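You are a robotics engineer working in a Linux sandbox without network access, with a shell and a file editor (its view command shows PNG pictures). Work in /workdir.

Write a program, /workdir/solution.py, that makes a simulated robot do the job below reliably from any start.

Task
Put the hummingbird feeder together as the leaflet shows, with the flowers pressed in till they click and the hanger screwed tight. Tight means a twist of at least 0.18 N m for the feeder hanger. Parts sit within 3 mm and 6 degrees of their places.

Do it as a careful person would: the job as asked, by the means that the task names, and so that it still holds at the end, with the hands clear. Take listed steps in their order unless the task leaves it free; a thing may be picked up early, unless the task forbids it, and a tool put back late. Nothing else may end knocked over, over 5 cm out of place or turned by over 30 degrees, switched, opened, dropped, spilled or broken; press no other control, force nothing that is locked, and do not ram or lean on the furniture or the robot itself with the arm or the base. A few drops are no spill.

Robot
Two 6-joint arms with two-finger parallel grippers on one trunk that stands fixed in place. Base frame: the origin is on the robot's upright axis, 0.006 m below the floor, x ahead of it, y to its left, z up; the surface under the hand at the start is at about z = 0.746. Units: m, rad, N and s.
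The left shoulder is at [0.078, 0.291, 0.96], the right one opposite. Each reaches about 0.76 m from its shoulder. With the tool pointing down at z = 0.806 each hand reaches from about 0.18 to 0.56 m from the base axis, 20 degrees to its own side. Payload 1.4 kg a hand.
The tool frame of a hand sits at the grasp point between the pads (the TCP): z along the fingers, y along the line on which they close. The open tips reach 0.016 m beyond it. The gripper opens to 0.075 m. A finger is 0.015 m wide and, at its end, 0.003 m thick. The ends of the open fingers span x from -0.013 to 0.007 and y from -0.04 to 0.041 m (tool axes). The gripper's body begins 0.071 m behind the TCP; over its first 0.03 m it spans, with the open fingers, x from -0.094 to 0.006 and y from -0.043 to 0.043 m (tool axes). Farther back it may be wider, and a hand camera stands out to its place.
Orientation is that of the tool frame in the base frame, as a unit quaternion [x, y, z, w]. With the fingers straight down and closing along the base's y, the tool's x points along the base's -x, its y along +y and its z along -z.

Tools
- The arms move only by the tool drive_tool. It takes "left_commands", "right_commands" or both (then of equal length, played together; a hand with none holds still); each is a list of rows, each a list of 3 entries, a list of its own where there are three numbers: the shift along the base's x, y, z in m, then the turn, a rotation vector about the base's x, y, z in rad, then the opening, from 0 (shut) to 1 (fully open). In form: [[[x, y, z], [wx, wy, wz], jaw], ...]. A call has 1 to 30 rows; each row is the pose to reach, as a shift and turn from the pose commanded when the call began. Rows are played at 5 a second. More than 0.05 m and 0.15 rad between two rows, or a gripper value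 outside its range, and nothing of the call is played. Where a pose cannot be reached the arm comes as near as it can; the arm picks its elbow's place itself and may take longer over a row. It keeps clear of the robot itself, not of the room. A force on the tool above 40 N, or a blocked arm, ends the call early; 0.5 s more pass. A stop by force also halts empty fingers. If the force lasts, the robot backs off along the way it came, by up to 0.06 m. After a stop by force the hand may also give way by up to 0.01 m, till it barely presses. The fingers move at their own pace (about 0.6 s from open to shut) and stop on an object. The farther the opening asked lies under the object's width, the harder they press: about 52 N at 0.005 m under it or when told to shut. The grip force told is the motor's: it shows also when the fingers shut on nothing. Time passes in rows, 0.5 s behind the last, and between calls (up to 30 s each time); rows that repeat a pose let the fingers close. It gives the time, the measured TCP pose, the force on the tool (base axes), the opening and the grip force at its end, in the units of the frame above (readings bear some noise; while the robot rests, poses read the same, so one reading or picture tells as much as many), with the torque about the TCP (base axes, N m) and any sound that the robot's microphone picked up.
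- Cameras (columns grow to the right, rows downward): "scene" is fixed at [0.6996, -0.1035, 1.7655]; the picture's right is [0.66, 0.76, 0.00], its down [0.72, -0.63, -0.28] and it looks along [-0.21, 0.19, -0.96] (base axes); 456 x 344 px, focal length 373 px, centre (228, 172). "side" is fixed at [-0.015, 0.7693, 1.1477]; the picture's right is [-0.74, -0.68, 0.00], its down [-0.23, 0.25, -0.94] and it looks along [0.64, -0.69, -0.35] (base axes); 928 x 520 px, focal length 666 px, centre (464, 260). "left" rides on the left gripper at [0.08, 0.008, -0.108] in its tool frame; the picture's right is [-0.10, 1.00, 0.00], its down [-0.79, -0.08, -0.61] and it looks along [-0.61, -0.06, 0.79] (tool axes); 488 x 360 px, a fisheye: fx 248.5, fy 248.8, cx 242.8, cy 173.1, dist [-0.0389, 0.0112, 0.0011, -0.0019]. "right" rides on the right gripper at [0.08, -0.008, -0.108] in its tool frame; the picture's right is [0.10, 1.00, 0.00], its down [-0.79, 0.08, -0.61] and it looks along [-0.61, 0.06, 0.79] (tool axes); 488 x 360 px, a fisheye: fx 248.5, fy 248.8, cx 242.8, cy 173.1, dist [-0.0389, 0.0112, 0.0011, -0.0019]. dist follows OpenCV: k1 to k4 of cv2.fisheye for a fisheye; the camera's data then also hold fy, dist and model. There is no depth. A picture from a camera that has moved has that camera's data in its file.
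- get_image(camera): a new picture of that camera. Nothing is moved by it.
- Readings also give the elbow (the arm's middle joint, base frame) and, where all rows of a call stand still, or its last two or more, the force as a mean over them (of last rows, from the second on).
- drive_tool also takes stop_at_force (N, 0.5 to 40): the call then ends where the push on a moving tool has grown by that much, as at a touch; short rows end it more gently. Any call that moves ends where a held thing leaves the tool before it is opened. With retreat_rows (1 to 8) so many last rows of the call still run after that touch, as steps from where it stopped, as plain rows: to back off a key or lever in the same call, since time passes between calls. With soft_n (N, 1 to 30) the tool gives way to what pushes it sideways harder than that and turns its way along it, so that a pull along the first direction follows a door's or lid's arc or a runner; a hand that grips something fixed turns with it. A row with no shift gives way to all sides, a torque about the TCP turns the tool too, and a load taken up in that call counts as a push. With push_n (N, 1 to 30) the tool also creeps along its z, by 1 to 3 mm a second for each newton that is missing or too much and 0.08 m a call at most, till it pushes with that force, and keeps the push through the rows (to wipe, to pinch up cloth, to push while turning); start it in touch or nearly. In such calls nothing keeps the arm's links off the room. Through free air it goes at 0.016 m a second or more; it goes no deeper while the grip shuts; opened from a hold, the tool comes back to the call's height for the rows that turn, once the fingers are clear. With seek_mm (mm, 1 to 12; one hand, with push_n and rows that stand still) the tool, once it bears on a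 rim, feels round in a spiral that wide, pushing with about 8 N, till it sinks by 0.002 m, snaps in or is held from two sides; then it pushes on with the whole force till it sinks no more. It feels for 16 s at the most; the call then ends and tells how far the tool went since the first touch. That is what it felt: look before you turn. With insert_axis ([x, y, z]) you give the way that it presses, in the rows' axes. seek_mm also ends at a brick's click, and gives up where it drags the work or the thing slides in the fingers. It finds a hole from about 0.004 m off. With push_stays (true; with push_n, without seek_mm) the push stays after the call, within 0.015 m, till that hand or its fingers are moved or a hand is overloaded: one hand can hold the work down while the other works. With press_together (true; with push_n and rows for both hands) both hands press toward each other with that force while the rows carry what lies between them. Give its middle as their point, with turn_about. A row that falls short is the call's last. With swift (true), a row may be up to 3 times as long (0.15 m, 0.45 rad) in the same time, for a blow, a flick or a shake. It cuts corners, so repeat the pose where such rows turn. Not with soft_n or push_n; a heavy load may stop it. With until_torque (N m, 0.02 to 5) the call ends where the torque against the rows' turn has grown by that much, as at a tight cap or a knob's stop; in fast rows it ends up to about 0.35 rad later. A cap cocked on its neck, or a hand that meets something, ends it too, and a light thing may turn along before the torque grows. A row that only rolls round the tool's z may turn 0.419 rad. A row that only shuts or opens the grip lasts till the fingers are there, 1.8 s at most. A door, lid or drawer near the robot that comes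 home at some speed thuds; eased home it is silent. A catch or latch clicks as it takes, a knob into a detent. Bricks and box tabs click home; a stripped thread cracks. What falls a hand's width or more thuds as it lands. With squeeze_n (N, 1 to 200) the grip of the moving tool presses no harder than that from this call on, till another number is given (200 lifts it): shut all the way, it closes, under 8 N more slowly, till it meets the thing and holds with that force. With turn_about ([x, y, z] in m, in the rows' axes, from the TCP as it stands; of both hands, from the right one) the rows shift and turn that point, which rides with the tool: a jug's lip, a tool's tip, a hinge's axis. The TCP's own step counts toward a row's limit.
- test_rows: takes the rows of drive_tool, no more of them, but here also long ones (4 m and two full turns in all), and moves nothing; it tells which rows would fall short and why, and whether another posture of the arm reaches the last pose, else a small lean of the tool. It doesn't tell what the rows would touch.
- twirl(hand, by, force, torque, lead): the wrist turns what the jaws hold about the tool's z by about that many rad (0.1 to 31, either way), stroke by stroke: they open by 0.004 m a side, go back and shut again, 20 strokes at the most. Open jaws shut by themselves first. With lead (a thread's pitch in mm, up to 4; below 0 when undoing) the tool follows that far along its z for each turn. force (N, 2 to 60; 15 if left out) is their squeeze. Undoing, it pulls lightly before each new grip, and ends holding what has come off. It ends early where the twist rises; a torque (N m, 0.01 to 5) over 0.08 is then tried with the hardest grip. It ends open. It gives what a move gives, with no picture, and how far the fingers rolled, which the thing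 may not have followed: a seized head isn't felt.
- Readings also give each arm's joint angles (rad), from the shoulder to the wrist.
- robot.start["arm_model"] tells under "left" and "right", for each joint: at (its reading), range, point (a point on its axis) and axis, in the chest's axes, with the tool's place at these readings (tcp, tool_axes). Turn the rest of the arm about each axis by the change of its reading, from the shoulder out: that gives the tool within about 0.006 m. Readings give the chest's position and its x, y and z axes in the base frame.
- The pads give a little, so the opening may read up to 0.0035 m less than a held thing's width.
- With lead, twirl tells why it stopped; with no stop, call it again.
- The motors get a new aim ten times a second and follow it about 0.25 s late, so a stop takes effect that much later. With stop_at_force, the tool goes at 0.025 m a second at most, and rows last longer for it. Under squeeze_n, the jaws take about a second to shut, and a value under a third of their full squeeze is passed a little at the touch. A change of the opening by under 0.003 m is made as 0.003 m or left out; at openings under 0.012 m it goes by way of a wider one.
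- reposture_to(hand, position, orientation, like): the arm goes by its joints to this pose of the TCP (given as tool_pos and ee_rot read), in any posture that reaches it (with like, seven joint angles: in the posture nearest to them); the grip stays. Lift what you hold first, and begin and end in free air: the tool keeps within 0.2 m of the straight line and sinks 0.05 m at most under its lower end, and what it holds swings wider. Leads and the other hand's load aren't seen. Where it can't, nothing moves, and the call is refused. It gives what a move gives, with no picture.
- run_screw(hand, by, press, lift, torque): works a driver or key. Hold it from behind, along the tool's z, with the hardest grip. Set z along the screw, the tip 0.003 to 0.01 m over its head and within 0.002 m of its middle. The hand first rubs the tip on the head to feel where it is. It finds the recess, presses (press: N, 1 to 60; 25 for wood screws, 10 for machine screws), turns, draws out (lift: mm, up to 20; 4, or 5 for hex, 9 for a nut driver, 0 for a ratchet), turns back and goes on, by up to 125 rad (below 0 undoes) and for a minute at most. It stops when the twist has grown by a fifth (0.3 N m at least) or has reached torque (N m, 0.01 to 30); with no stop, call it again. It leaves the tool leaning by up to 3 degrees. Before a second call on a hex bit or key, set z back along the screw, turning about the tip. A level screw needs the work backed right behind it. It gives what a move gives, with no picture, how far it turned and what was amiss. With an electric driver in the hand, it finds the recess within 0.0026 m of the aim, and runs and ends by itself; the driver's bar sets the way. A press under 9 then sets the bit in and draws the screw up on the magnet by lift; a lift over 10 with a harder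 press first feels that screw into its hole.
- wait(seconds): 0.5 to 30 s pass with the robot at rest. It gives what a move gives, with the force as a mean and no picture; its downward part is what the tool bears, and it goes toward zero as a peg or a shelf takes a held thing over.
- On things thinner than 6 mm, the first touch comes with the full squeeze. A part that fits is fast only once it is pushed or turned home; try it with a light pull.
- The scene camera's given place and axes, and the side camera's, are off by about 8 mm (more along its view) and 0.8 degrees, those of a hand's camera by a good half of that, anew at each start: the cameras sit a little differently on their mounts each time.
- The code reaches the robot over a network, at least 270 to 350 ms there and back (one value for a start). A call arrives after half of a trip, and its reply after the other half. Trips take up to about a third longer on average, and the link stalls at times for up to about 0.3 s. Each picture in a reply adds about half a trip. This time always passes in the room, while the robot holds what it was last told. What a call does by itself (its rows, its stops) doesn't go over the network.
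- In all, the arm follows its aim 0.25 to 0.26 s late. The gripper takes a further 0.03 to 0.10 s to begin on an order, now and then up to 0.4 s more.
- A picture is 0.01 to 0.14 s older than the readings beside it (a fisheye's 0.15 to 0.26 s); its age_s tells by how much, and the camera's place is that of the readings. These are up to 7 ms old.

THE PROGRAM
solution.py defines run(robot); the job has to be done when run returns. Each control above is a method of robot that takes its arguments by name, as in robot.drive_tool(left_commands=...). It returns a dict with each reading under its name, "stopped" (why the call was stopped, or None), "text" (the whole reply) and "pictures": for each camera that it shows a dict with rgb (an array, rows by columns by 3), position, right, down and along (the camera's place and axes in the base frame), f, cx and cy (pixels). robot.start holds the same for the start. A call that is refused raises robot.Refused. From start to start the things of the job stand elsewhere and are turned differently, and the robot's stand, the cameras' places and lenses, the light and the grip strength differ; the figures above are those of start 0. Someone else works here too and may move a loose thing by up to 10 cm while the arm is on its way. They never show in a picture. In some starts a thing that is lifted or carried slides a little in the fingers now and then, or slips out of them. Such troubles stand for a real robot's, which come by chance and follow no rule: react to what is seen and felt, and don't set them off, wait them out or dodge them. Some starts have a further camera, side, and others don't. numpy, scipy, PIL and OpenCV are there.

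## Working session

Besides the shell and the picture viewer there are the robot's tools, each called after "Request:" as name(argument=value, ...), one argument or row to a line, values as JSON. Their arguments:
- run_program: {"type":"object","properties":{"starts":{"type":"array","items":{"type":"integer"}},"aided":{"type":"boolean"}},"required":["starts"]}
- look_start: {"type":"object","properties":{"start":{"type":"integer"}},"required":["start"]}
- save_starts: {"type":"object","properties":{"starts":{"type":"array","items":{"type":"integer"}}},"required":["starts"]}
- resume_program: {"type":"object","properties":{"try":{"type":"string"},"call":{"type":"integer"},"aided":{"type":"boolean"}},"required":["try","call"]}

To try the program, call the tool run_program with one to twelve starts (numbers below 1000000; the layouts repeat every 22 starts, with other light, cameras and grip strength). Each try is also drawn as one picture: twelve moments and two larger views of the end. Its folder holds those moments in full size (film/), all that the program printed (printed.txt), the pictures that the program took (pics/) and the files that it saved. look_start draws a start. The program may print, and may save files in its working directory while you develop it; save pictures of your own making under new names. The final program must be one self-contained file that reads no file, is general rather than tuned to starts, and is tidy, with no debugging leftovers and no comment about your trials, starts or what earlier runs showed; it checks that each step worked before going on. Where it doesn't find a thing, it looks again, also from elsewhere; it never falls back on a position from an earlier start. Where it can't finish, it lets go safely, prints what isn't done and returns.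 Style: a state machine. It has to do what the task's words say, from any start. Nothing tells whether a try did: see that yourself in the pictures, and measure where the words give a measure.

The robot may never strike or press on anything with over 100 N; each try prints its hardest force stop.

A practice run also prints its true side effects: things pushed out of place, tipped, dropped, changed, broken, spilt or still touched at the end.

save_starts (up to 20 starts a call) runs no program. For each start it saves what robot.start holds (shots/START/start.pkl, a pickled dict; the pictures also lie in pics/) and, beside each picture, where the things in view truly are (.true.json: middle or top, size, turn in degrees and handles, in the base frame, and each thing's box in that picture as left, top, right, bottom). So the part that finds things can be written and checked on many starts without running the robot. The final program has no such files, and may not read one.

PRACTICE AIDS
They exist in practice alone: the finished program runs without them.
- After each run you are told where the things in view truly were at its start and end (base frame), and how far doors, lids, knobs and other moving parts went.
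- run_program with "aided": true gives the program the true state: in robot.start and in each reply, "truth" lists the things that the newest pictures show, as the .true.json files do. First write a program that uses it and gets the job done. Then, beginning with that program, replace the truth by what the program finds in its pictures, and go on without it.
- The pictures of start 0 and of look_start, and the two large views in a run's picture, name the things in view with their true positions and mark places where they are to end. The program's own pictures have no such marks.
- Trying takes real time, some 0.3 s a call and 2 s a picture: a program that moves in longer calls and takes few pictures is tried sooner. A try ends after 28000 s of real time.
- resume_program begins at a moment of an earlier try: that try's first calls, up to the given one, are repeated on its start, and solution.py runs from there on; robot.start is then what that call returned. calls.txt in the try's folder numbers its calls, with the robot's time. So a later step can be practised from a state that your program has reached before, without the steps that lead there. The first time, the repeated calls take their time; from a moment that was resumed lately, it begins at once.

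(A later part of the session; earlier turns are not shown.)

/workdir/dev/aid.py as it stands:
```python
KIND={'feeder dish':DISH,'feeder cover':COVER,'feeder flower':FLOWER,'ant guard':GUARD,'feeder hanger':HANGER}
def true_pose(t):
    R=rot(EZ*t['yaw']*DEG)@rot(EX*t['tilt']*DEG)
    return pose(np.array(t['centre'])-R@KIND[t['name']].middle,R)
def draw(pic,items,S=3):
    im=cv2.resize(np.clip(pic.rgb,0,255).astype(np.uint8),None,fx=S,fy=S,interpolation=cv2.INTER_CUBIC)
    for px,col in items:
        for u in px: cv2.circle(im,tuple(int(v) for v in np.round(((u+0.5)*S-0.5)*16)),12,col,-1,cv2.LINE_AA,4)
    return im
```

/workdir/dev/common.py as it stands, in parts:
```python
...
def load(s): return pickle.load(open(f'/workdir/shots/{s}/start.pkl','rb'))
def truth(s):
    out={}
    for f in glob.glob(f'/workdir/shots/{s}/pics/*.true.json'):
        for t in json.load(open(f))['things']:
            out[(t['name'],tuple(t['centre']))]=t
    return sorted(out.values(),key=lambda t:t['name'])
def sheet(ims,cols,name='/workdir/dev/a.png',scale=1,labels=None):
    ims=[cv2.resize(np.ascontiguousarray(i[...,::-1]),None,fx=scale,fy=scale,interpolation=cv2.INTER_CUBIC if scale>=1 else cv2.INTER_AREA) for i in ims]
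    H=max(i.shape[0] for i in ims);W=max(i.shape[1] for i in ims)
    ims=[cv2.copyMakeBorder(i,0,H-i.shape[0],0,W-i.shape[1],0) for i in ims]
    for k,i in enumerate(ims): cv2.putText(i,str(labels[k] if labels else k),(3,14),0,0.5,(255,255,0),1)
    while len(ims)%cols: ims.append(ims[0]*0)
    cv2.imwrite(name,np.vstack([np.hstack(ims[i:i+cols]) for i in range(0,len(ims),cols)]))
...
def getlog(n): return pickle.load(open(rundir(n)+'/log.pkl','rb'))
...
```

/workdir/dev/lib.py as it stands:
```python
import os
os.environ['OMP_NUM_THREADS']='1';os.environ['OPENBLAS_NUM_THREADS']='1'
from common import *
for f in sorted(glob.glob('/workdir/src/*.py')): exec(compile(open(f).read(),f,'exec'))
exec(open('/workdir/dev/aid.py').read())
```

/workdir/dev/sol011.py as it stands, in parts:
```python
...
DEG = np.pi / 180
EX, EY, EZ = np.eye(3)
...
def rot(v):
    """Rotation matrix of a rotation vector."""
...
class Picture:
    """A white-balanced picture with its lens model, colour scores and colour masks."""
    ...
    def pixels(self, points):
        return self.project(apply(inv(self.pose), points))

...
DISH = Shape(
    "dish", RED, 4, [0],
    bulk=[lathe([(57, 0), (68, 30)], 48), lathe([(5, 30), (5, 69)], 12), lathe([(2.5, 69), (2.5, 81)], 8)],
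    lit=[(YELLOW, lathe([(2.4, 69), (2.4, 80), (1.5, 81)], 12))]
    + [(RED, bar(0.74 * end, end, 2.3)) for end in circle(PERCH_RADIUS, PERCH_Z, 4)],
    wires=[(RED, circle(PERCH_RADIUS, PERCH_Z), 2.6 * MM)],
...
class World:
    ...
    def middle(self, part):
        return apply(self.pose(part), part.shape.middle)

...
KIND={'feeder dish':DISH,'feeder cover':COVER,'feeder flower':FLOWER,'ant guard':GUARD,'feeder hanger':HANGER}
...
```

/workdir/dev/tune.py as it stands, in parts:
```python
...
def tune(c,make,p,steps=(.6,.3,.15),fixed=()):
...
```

View /workdir/dev/flower.png

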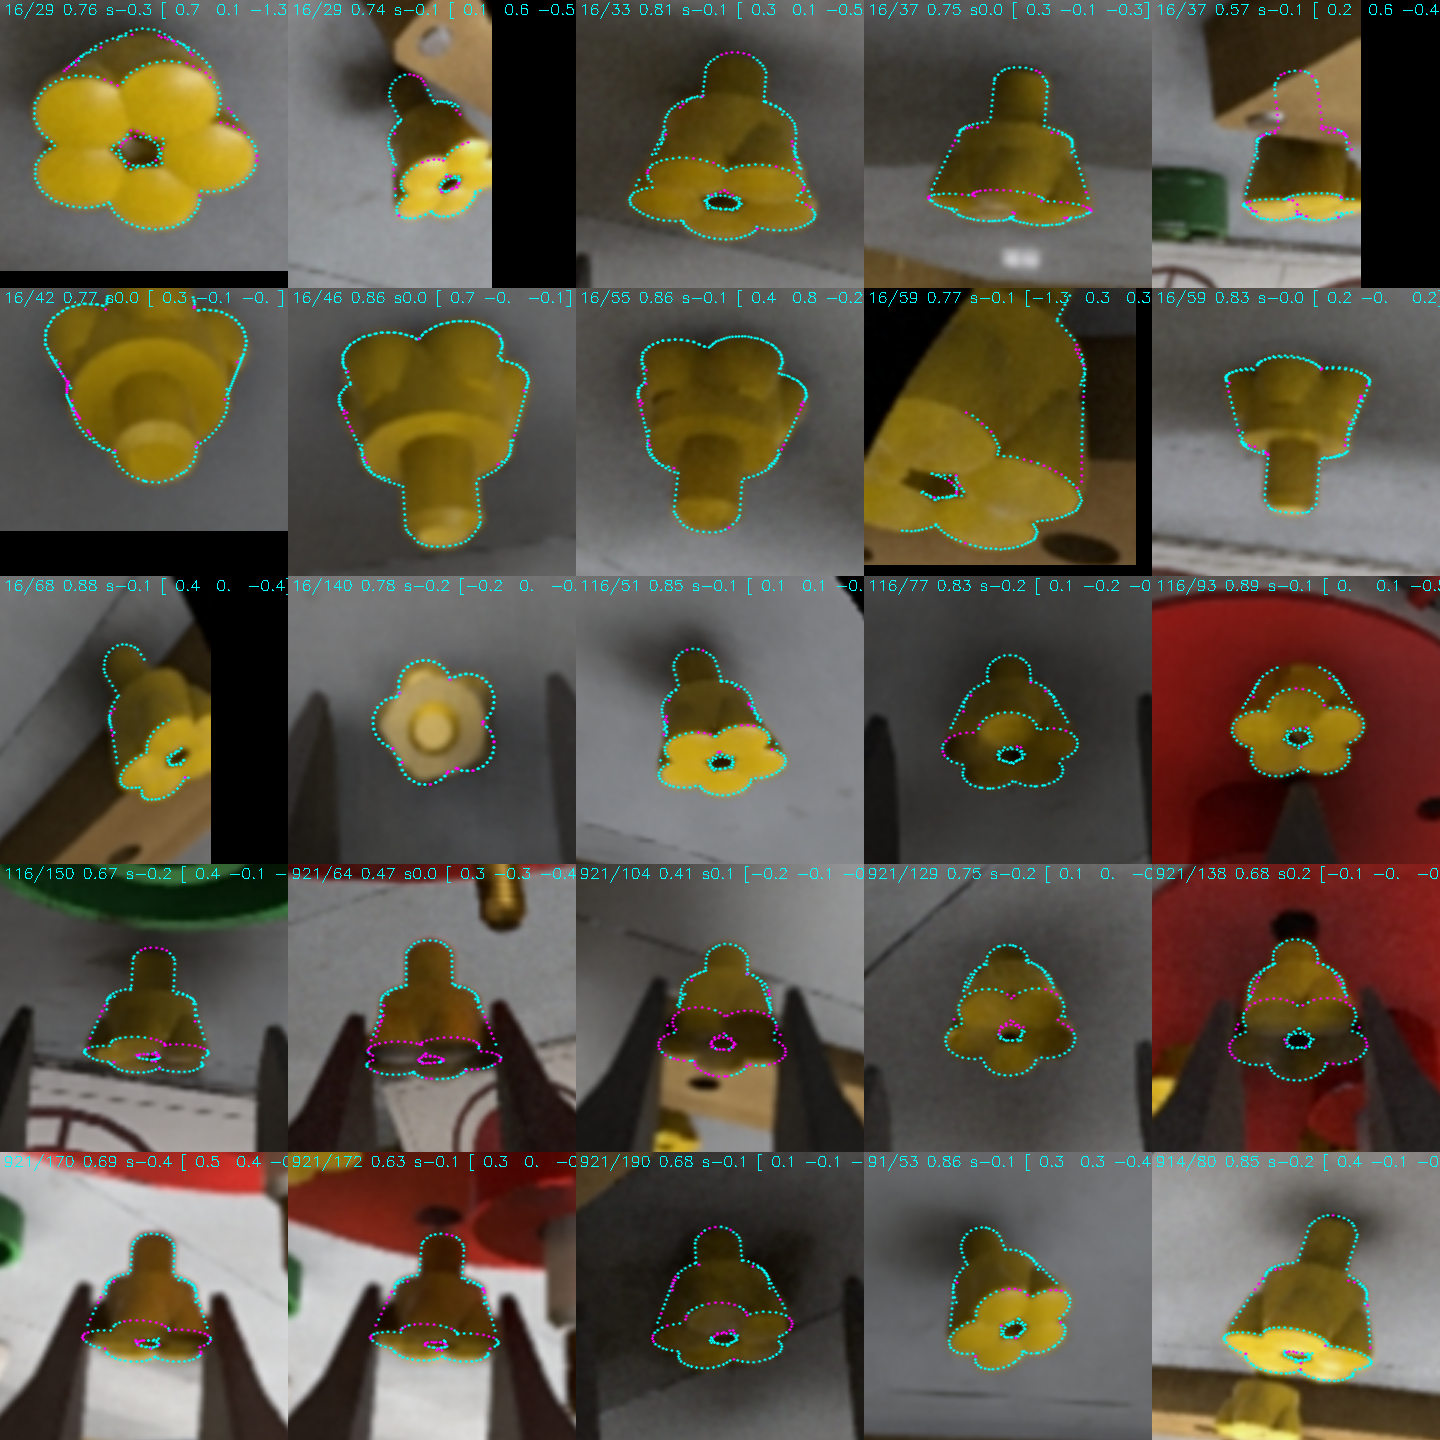

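View /workdir/dev/hanger.png

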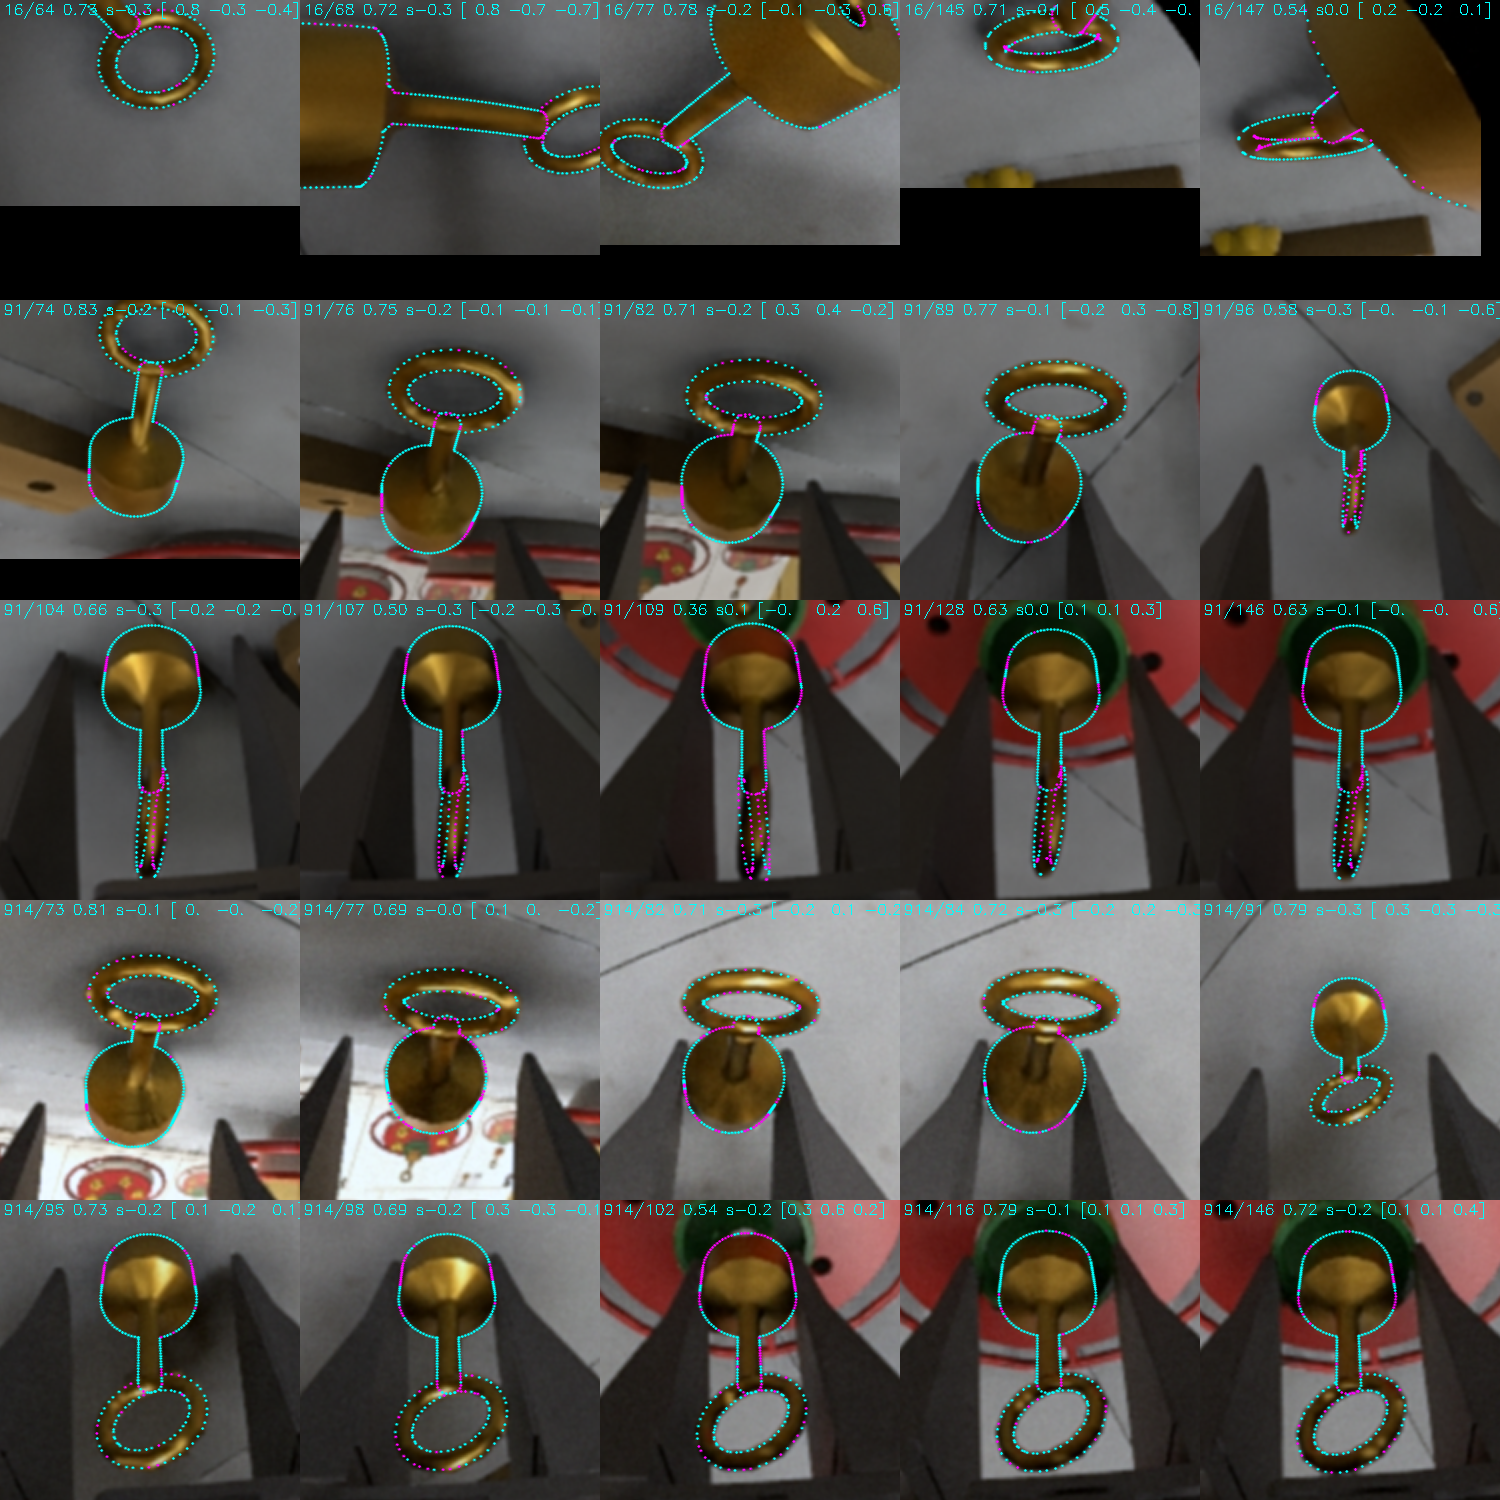

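```bash
cd /workdir/dev && cat > v5.py <<'E'
from lib import *
ims=[];lab=[]
for s in range(22):
    T=truth(s); d=[t for t in T if t['name']=='feeder dish'][0]; z=d['centre'][2]-DISH.middle[2]
    print(s,[(round((t['centre'][2]-z)*1e3),t['tilt']) for t in T if t['name'] in KIND])
for s in (0,2,3,4,7,9,12,13,15,19,20,34):
    st=load(s); p=Picture('scene',st['pictures']['scene']); T=truth(s); d=[t for t in T if t['name']=='feeder dish'][0]; z=d['centre'][2]-DISH.middle[2]
    g=np.moveaxis(np.mgrid[1.0:-.1:-.004,.9:-.7:-.004],0,-1); px=p.pixels(np.concatenate([g,z+0*g[...,:1]],-1)).astype(np.float32)
    ims.append(cv2.remap(np.clip(p.rgb,0,255).astype(np.uint8),px[...,0],px[...,1],cv2.INTER_LINEAR)); lab.append(s)
    for x in(.2,.3,.4): ims[-1][int((1-x)/.004),::6]=(0,255,255)
sheet(ims,4,labels=lab)
E
python3 v5.py
```

```text
0 [(7, 0), (15, 0), (40, 0), (11, 0), (11, 0), (11, 180), (11, 0), (11, 0), (9, 102)]
1 [(8, 0), (15, 0), (40, 0), (11, 0), (11, 0), (11, 0), (11, 0), (11, 0), (9, 102)]
2 [(7, 0), (15, 0), (40, 0), (11, 0), (11, 0), (11, 0), (11, 0), (11, 0), (9, 102)]
3 [(7, 0), (15, 0), (40, 0), (11, 0), (11, 0), (11, 0), (11, 0), (11, 0), (8, 102)]
4 [(7, 0), (15, 0), (40, 0), (11, 0), (11, 0), (11, 0), (11, 0), (11, 0), (9, 102)]
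5 [(8, 0), (15, 0), (40, 0), (11, 0), (11, 0), (11, 0), (11, 0), (11, 0), (9, 102)]
6 [(7, 0), (15, 0), (40, 0), (11, 180), (11, 0), (11, 0), (11, 0), (11, 0), (9, 102)]
7 [(8, 0), (15, 0), (40, 0), (11, 0), (11, 0), (11, 0), (11, 0), (11, 0), (9, 102)]
8 [(8, 0), (15, 0), (40, 0), (11, 0), (11, 0), (11, 0), (11, 0), (11, 0), (9, 102)]
9 [(7, 0), (15, 0), (40, 0), (11, 0), (11, 0), (11, 0), (11, 180), (11, 0), (9, 102)]
10 [(7, 0), (15, 0), (40, 0), (11, 0), (11, 0), (11, 0), (11, 0), (11, 0), (9, 102)]
11 [(8, 0), (15, 0), (40, 0), (11, 0), (11, 0), (11, 0), (11, 0), (11, 0), (9, 102)]
12 [(8, 0), (15, 0), (40, 0), (11, 0), (11, 0), (11, 0), (11, 0), (11, 0), (9, 102)]
13 [(8, 0), (15, 0), (40, 0), (11, 0), (11, 180), (11, 0), (11, 0), (11, 0), (9, 102)]
14 [(7, 0), (15, 0), (40, 0), (11, 0), (11, 0), (11, 0), (11, 0), (11, 0), (8, 102)]
15 [(8, 0), (15, 0), (40, 0), (11, 0), (11, 0), (11, 0), (11, 0), (11, 180), (9, 102)]
16 [(8, 0), (15, 0), (40, 0), (11, 0), (8, 73), (11, 0), (11, 0), (11, 0), (9, 102)]
17 [(7, 0), (15, 0), (40, 0), (11, 0), (11, 0), (11, 0), (11, 0), (11, 0), (8, 102)]
18 [(8, 0), (15, 0), (40, 0), (11, 180), (11, 0), (11, 0), (11, 0), (11, 0), (9, 102)]
19 [(7, 0), (15, 0), (40, 0), (11, 0), (11, 0), (11, 0), (11, 0), (11, 0), (9, 102)]
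20 [(8, 0), (15, 0), (40, 0), (11, 0), (11, 0), (11, 0), (11, 0), (11, 0), (9, 102)]
21 [(8, 0), (15, 0), (40, 0), (11, 0), (11, 0), (11, 0), (11, 0), (11, 0), (9, 102)]
```

View /workdir/dev/a.png

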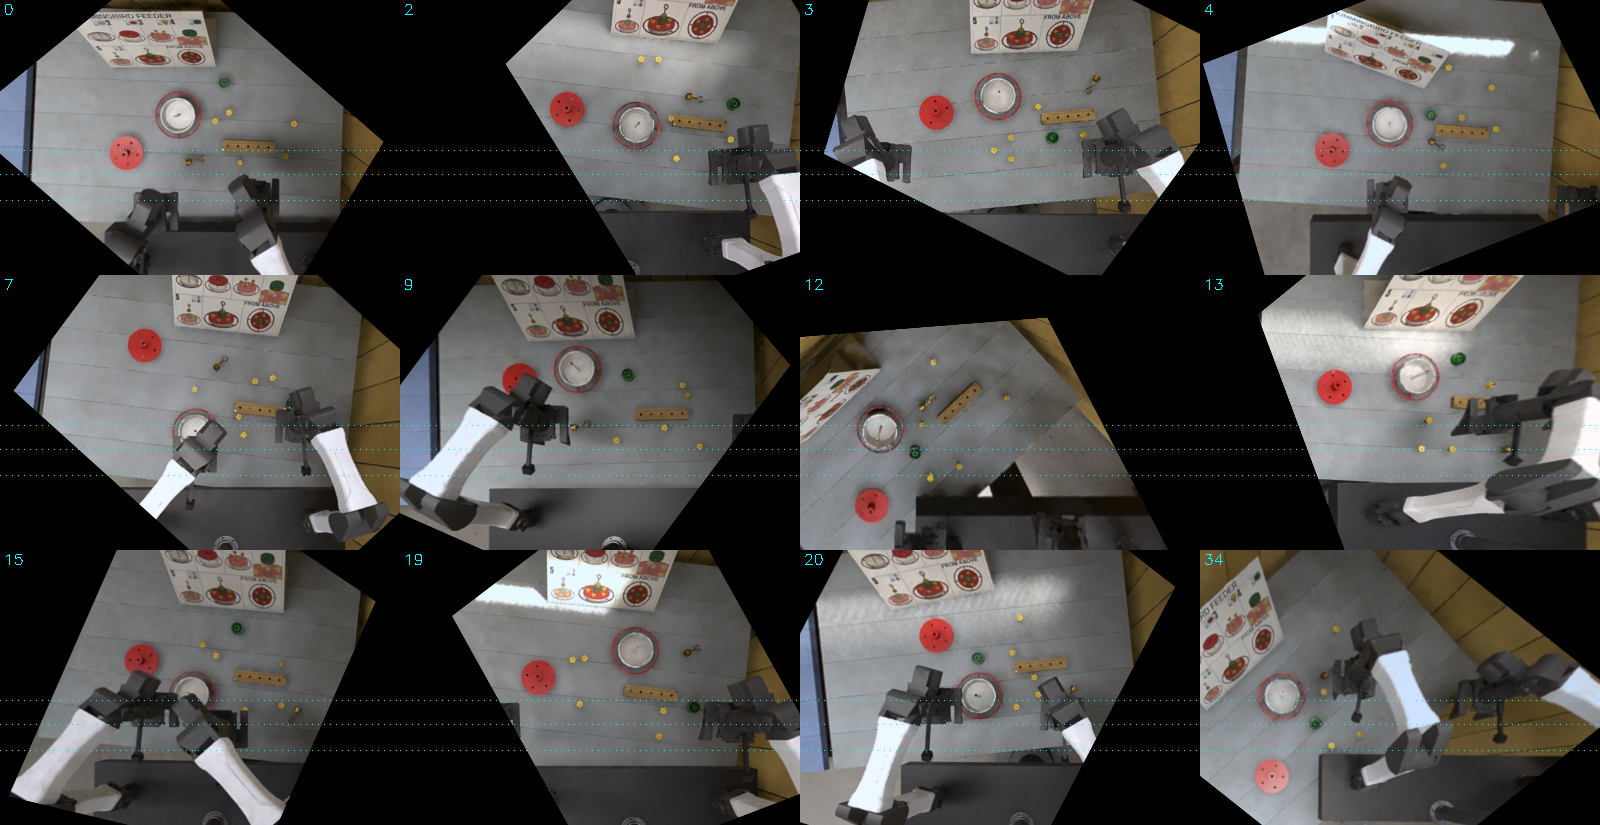

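```bash
cd /workdir/dev
cat > v6.py <<'E'
from lib import *
C=pickle.load(open('crops.pkl','rb'))
ims=[];lab=[]
for t in truth(6):
    if t['name'] not in KIND: print(t)
z=.7345
for i in (42,46,64,77,33,72):
    x=[c for c in C if c['run']=='011_start6' and c['i']==i][0]; p=Picture(x['cam'],x['data']); p.pose=x['campose']
    g=np.moveaxis(np.mgrid[.55:.42:-.0005,.09:-.19:-.0005],0,-1); px=p.pixels(np.concatenate([g,z+.014+0*g[...,:1]],-1)).astype(np.float32)
    ims.append(cv2.remap(np.clip(p.rgb,0,255).astype(np.uint8),px[...,0],px[...,1],cv2.INTER_LINEAR)); lab.append(i); ims[-1][::20,::20]=(0,255,255)
sheet(ims,3,labels=lab)
ims=[];lab=[]
for s in range(40):
    st=load(s)
    if 'side' not in st['pictures']: continue
    t=[t for t in truth(s) if t['name']=='leaflet'][0]; p=Picture('side',st['pictures']['side'])
    if len(ims)<4: print(s,t)
    R=rot(EZ*t['yaw']*DEG)@rot(EX*t.get('tilt',0)*DEG)
    g=np.moveaxis(np.mgrid[.18:-.18:-.001,-.25:.25:.001],0,-1); P=np.array(t['centre'])+g[...,1:]*R[:,0]+g[...,:1]*(rot(EZ*t['yaw']*DEG)@np.array([0,np.sin(.35),np.cos(.35)]))
    px=p.pixels(P).astype(np.float32)
    ims.append(cv2.remap(np.clip(p.rgb,0,255).astype(np.uint8),px[...,0],px[...,1],cv2.INTER_LINEAR)); lab.append(s); ims[-1][::20,::25]=(0,255,255)
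sheet(ims[:6],3,labels=lab,name='b.png')
E
python3 v6.py
```

```text
Traceback (most recent call last):
  File "/workdir/dev/v6.py", line 16, in <module>
    t=[t for t in truth(s) if t['name']=='leaflet'][0]; p=Picture('side',st['pictures']['side'])
      ~~~~~~~~~~~~~~~~~~~~~~~~~~~~~~~~~~~~~~~~~~~~~^^^
IndexError: list index out of range
```

View /workdir/dev/a.png

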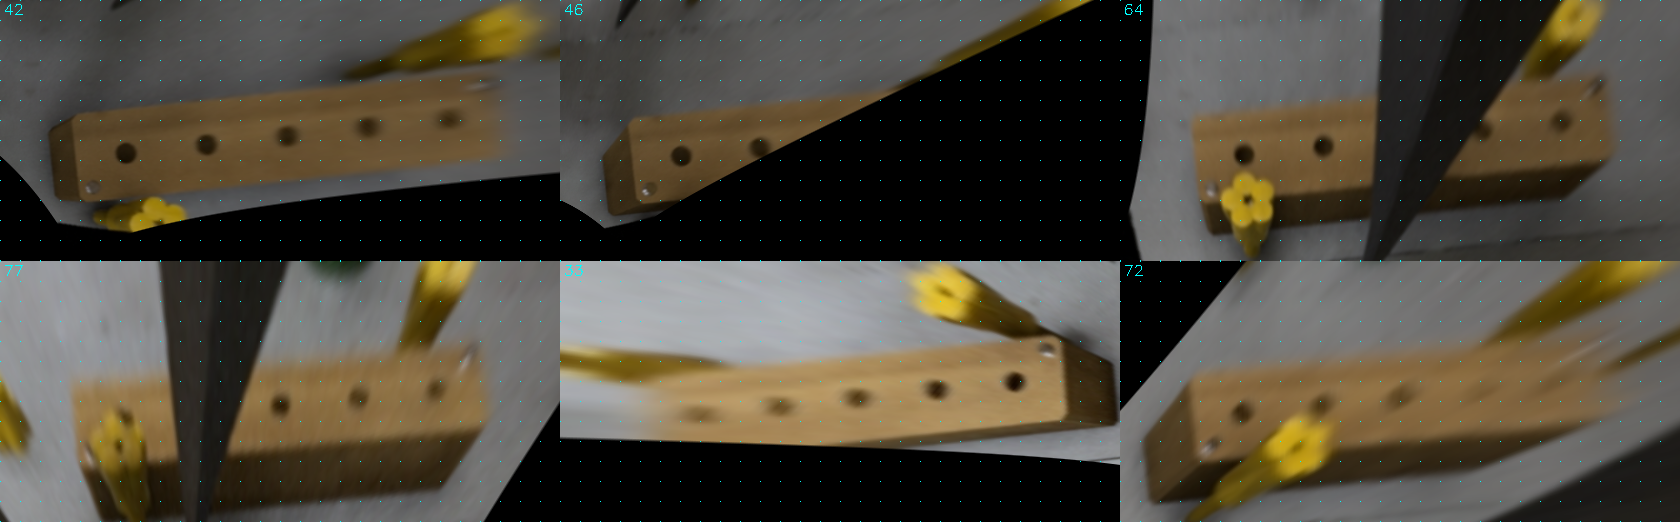

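View /workdir/dev/b.png

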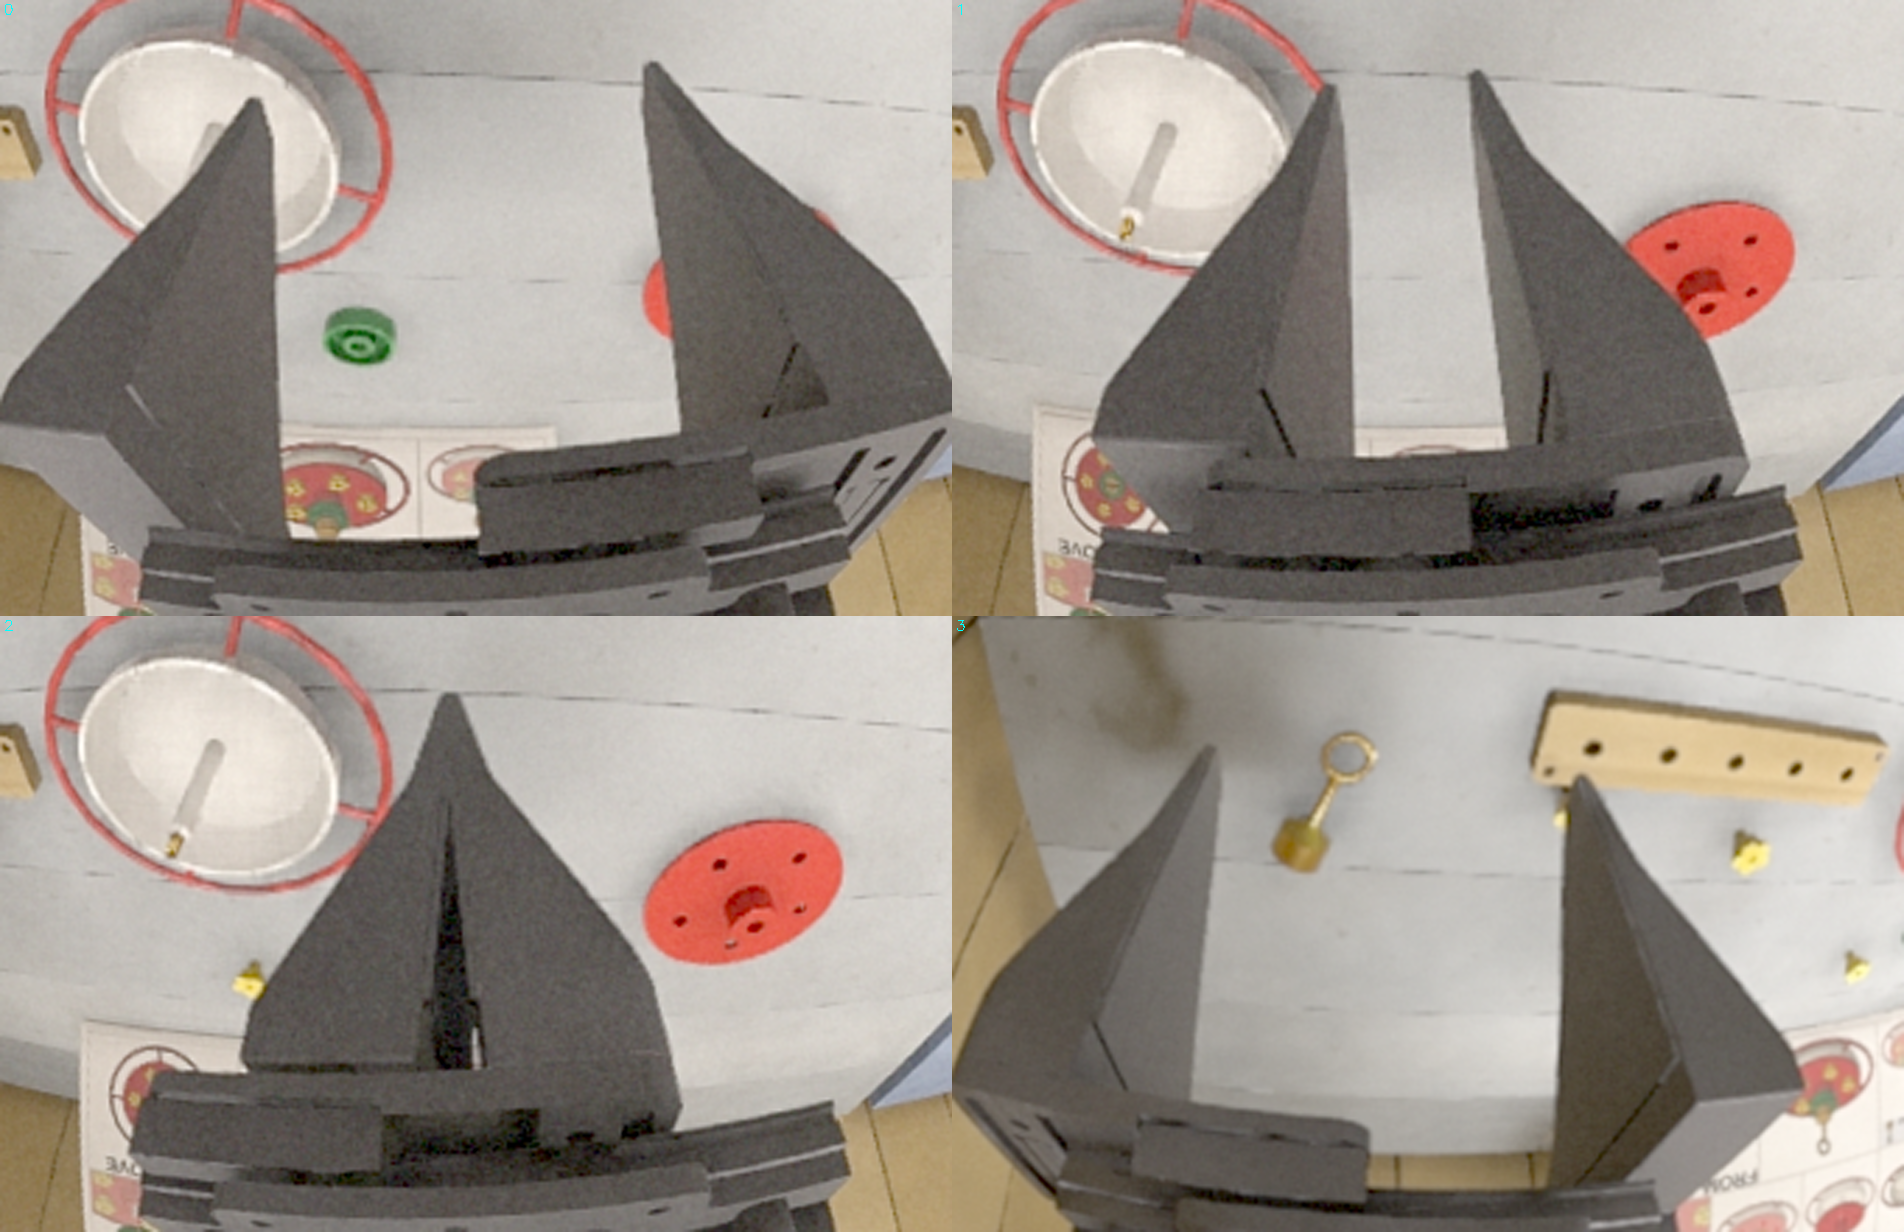

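```bash
cd /workdir/dev && cat > v7.py <<'E'
from lib import *
ims=[];lab=[]
print([s for s in range(40) if any(t['name']=='leaflet' for t in truth(s))])
C=pickle.load(open('crops.pkl','rb'))
def rect(p,t,lean=.3):
    R=rot(EZ*t['yaw']*DEG)
    g=np.moveaxis(np.mgrid[.16:-.16:-.0006,-.24:.24:.0006],0,-1); P=np.array(t['centre'])+g[...,1:]*R[:,0]+g[...,:1]*(R@np.array([0,np.sin(lean),np.cos(lean)]))
    px=p.pixels(P).astype(np.float32)
    im=cv2.remap(np.clip(p.rgb,0,255).astype(np.uint8),px[...,0],px[...,1],cv2.INTER_LINEAR); im[17::50,::50]=(0,255,255); return im
for r,ii in(('011_start6',(29,46,55)),('011_start16',()),('011_start2',()),('009_start21',())):
    L=getlog(r); t=[t for n,k,x in L if not isinstance(x,str) for t in x.get('truth',[]) if t['name']=='leaflet'][0]; print(r,t)
    if not ii: ims.append(rect(Picture('scene',L[3][2]['pictures']['scene']),t)); lab.append(r)
    for i in ii:
        x=[c for c in C if c['run']==r and c['i']==i][0]; p=Picture(x['cam'],x['data']); p.pose=x['campose']; ims.append(rect(p,t)); lab.append(i)
sheet(ims[:6],2,labels=lab,name='b.png')
E
python3 v7.py
```

```text
[]
011_start6 {'name': 'leaflet', 'centre': [0.83, 0.123, 0.867], 'size': [0.42, 0.193, 0.265], 'yaw': -86.0, 'tilt': 0, 'foot_top_z': [0.734, 1.0]}
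011_start16 {'name': 'leaflet', 'centre': [0.844, 0.066, 0.867], 'size': [0.42, 0.193, 0.265], 'yaw': -94.0, 'tilt': 0, 'foot_top_z': [0.734, 1.0]}
011_start2 {'name': 'leaflet', 'centre': [0.927, -0.169, 0.873], 'size': [0.42, 0.193, 0.265], 'yaw': -95.0, 'tilt': 0, 'foot_top_z': [0.74, 1.006]}
009_start21 {'name': 'leaflet', 'centre': [0.864, 0.086, 0.88], 'size': [0.42, 0.193, 0.265], 'yaw': -92.0, 'tilt': 0, 'foot_top_z': [0.747, 1.013]}
```

View /workdir/dev/b.png

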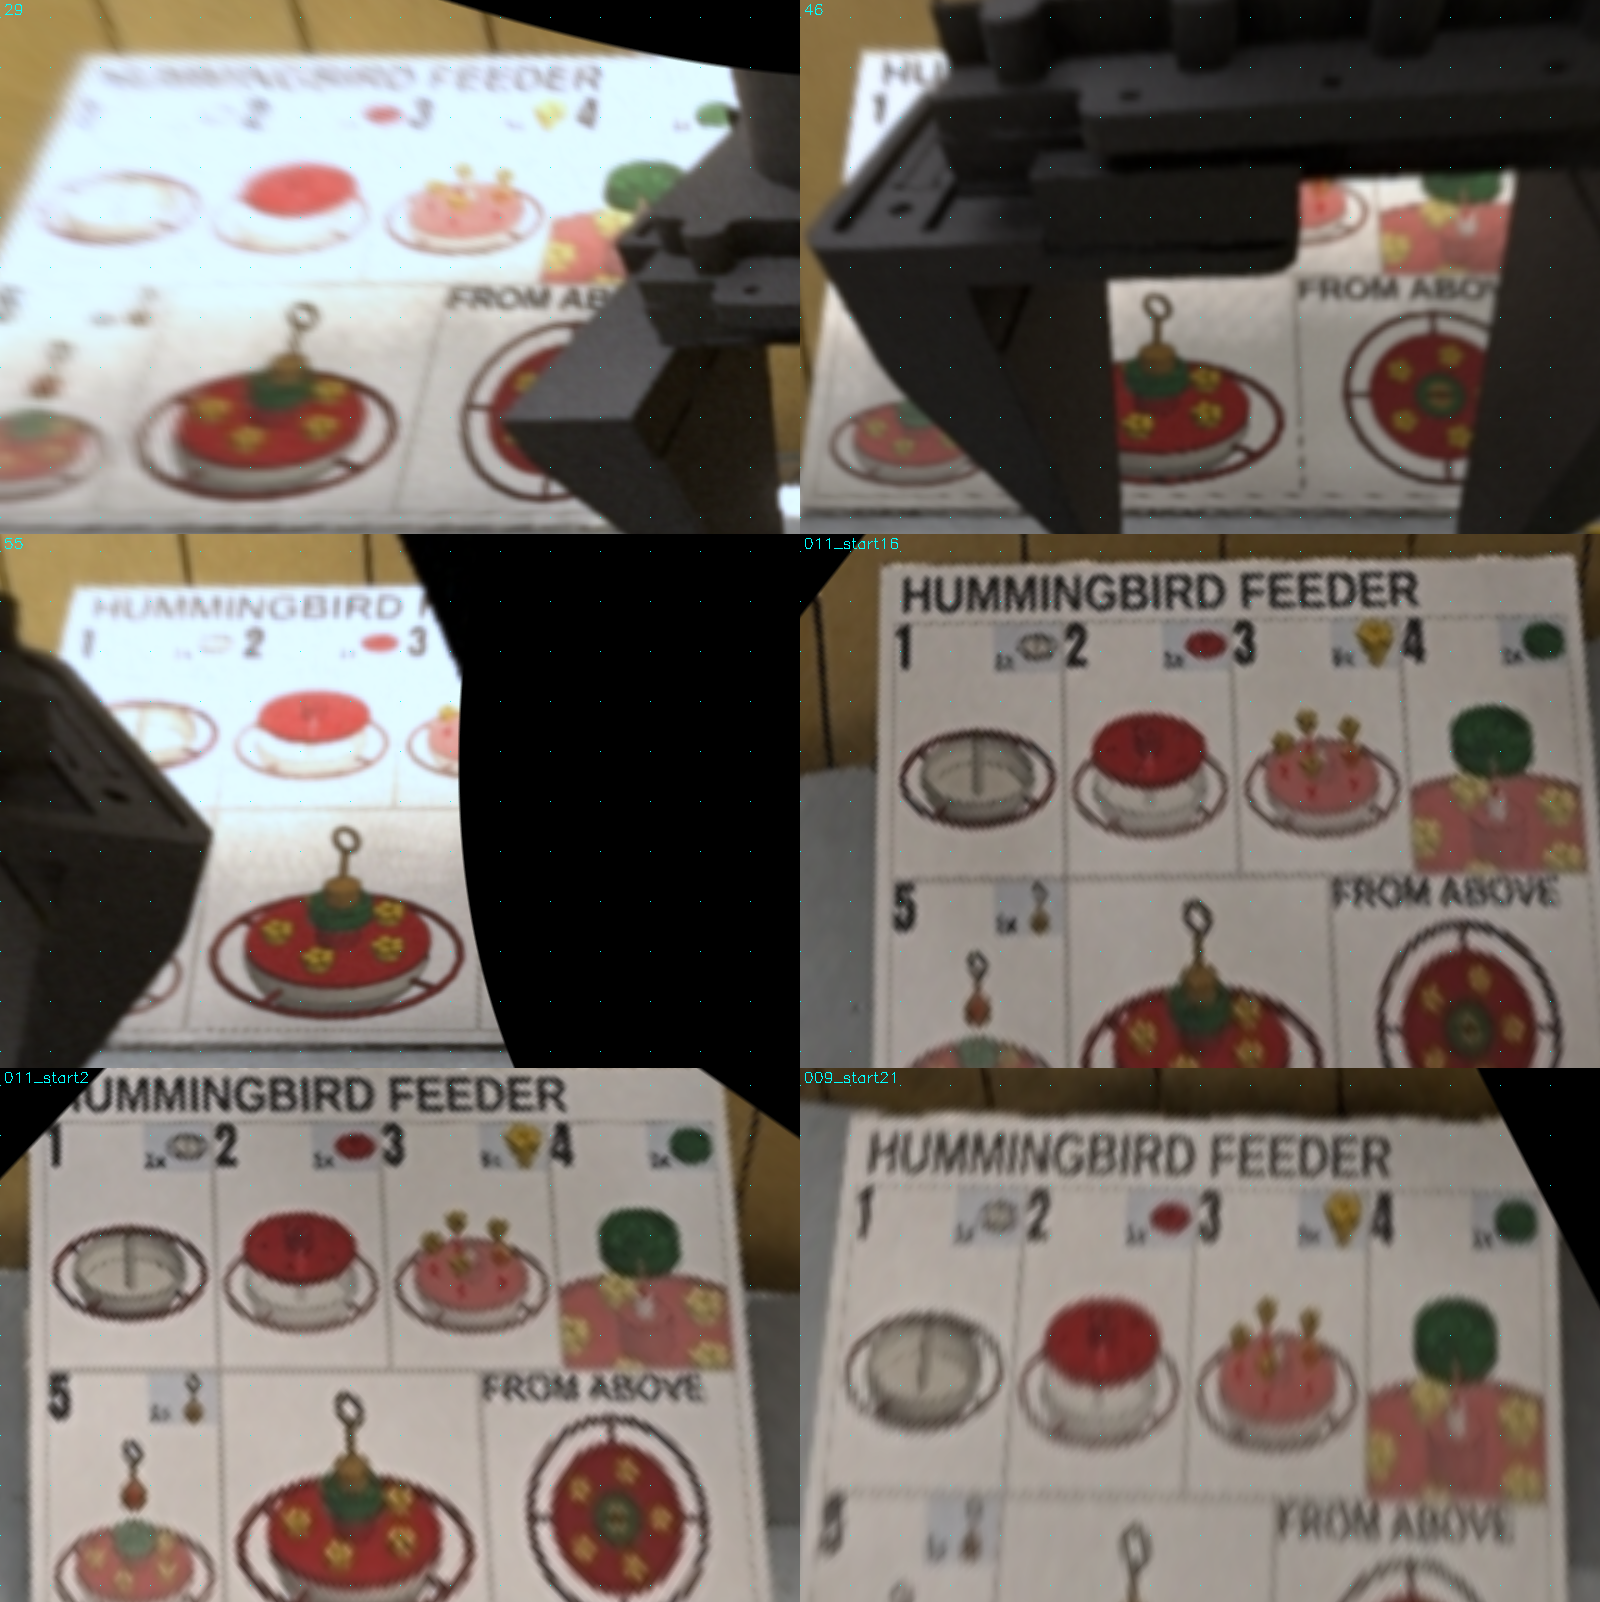

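```bash
cd /workdir/dev && sed -i 's/lean=.3)/lean=35*DEG)/; s/\.16:-\.16:-\.0006/.18:-.18:-.0006/; s/im\[17::50/im[::50/; s/(29,46,55)/(29,46)/; s/,(.009_start21.,())//' v7.py && python3 v7.py >/dev/null
```

```text
(no output)
```

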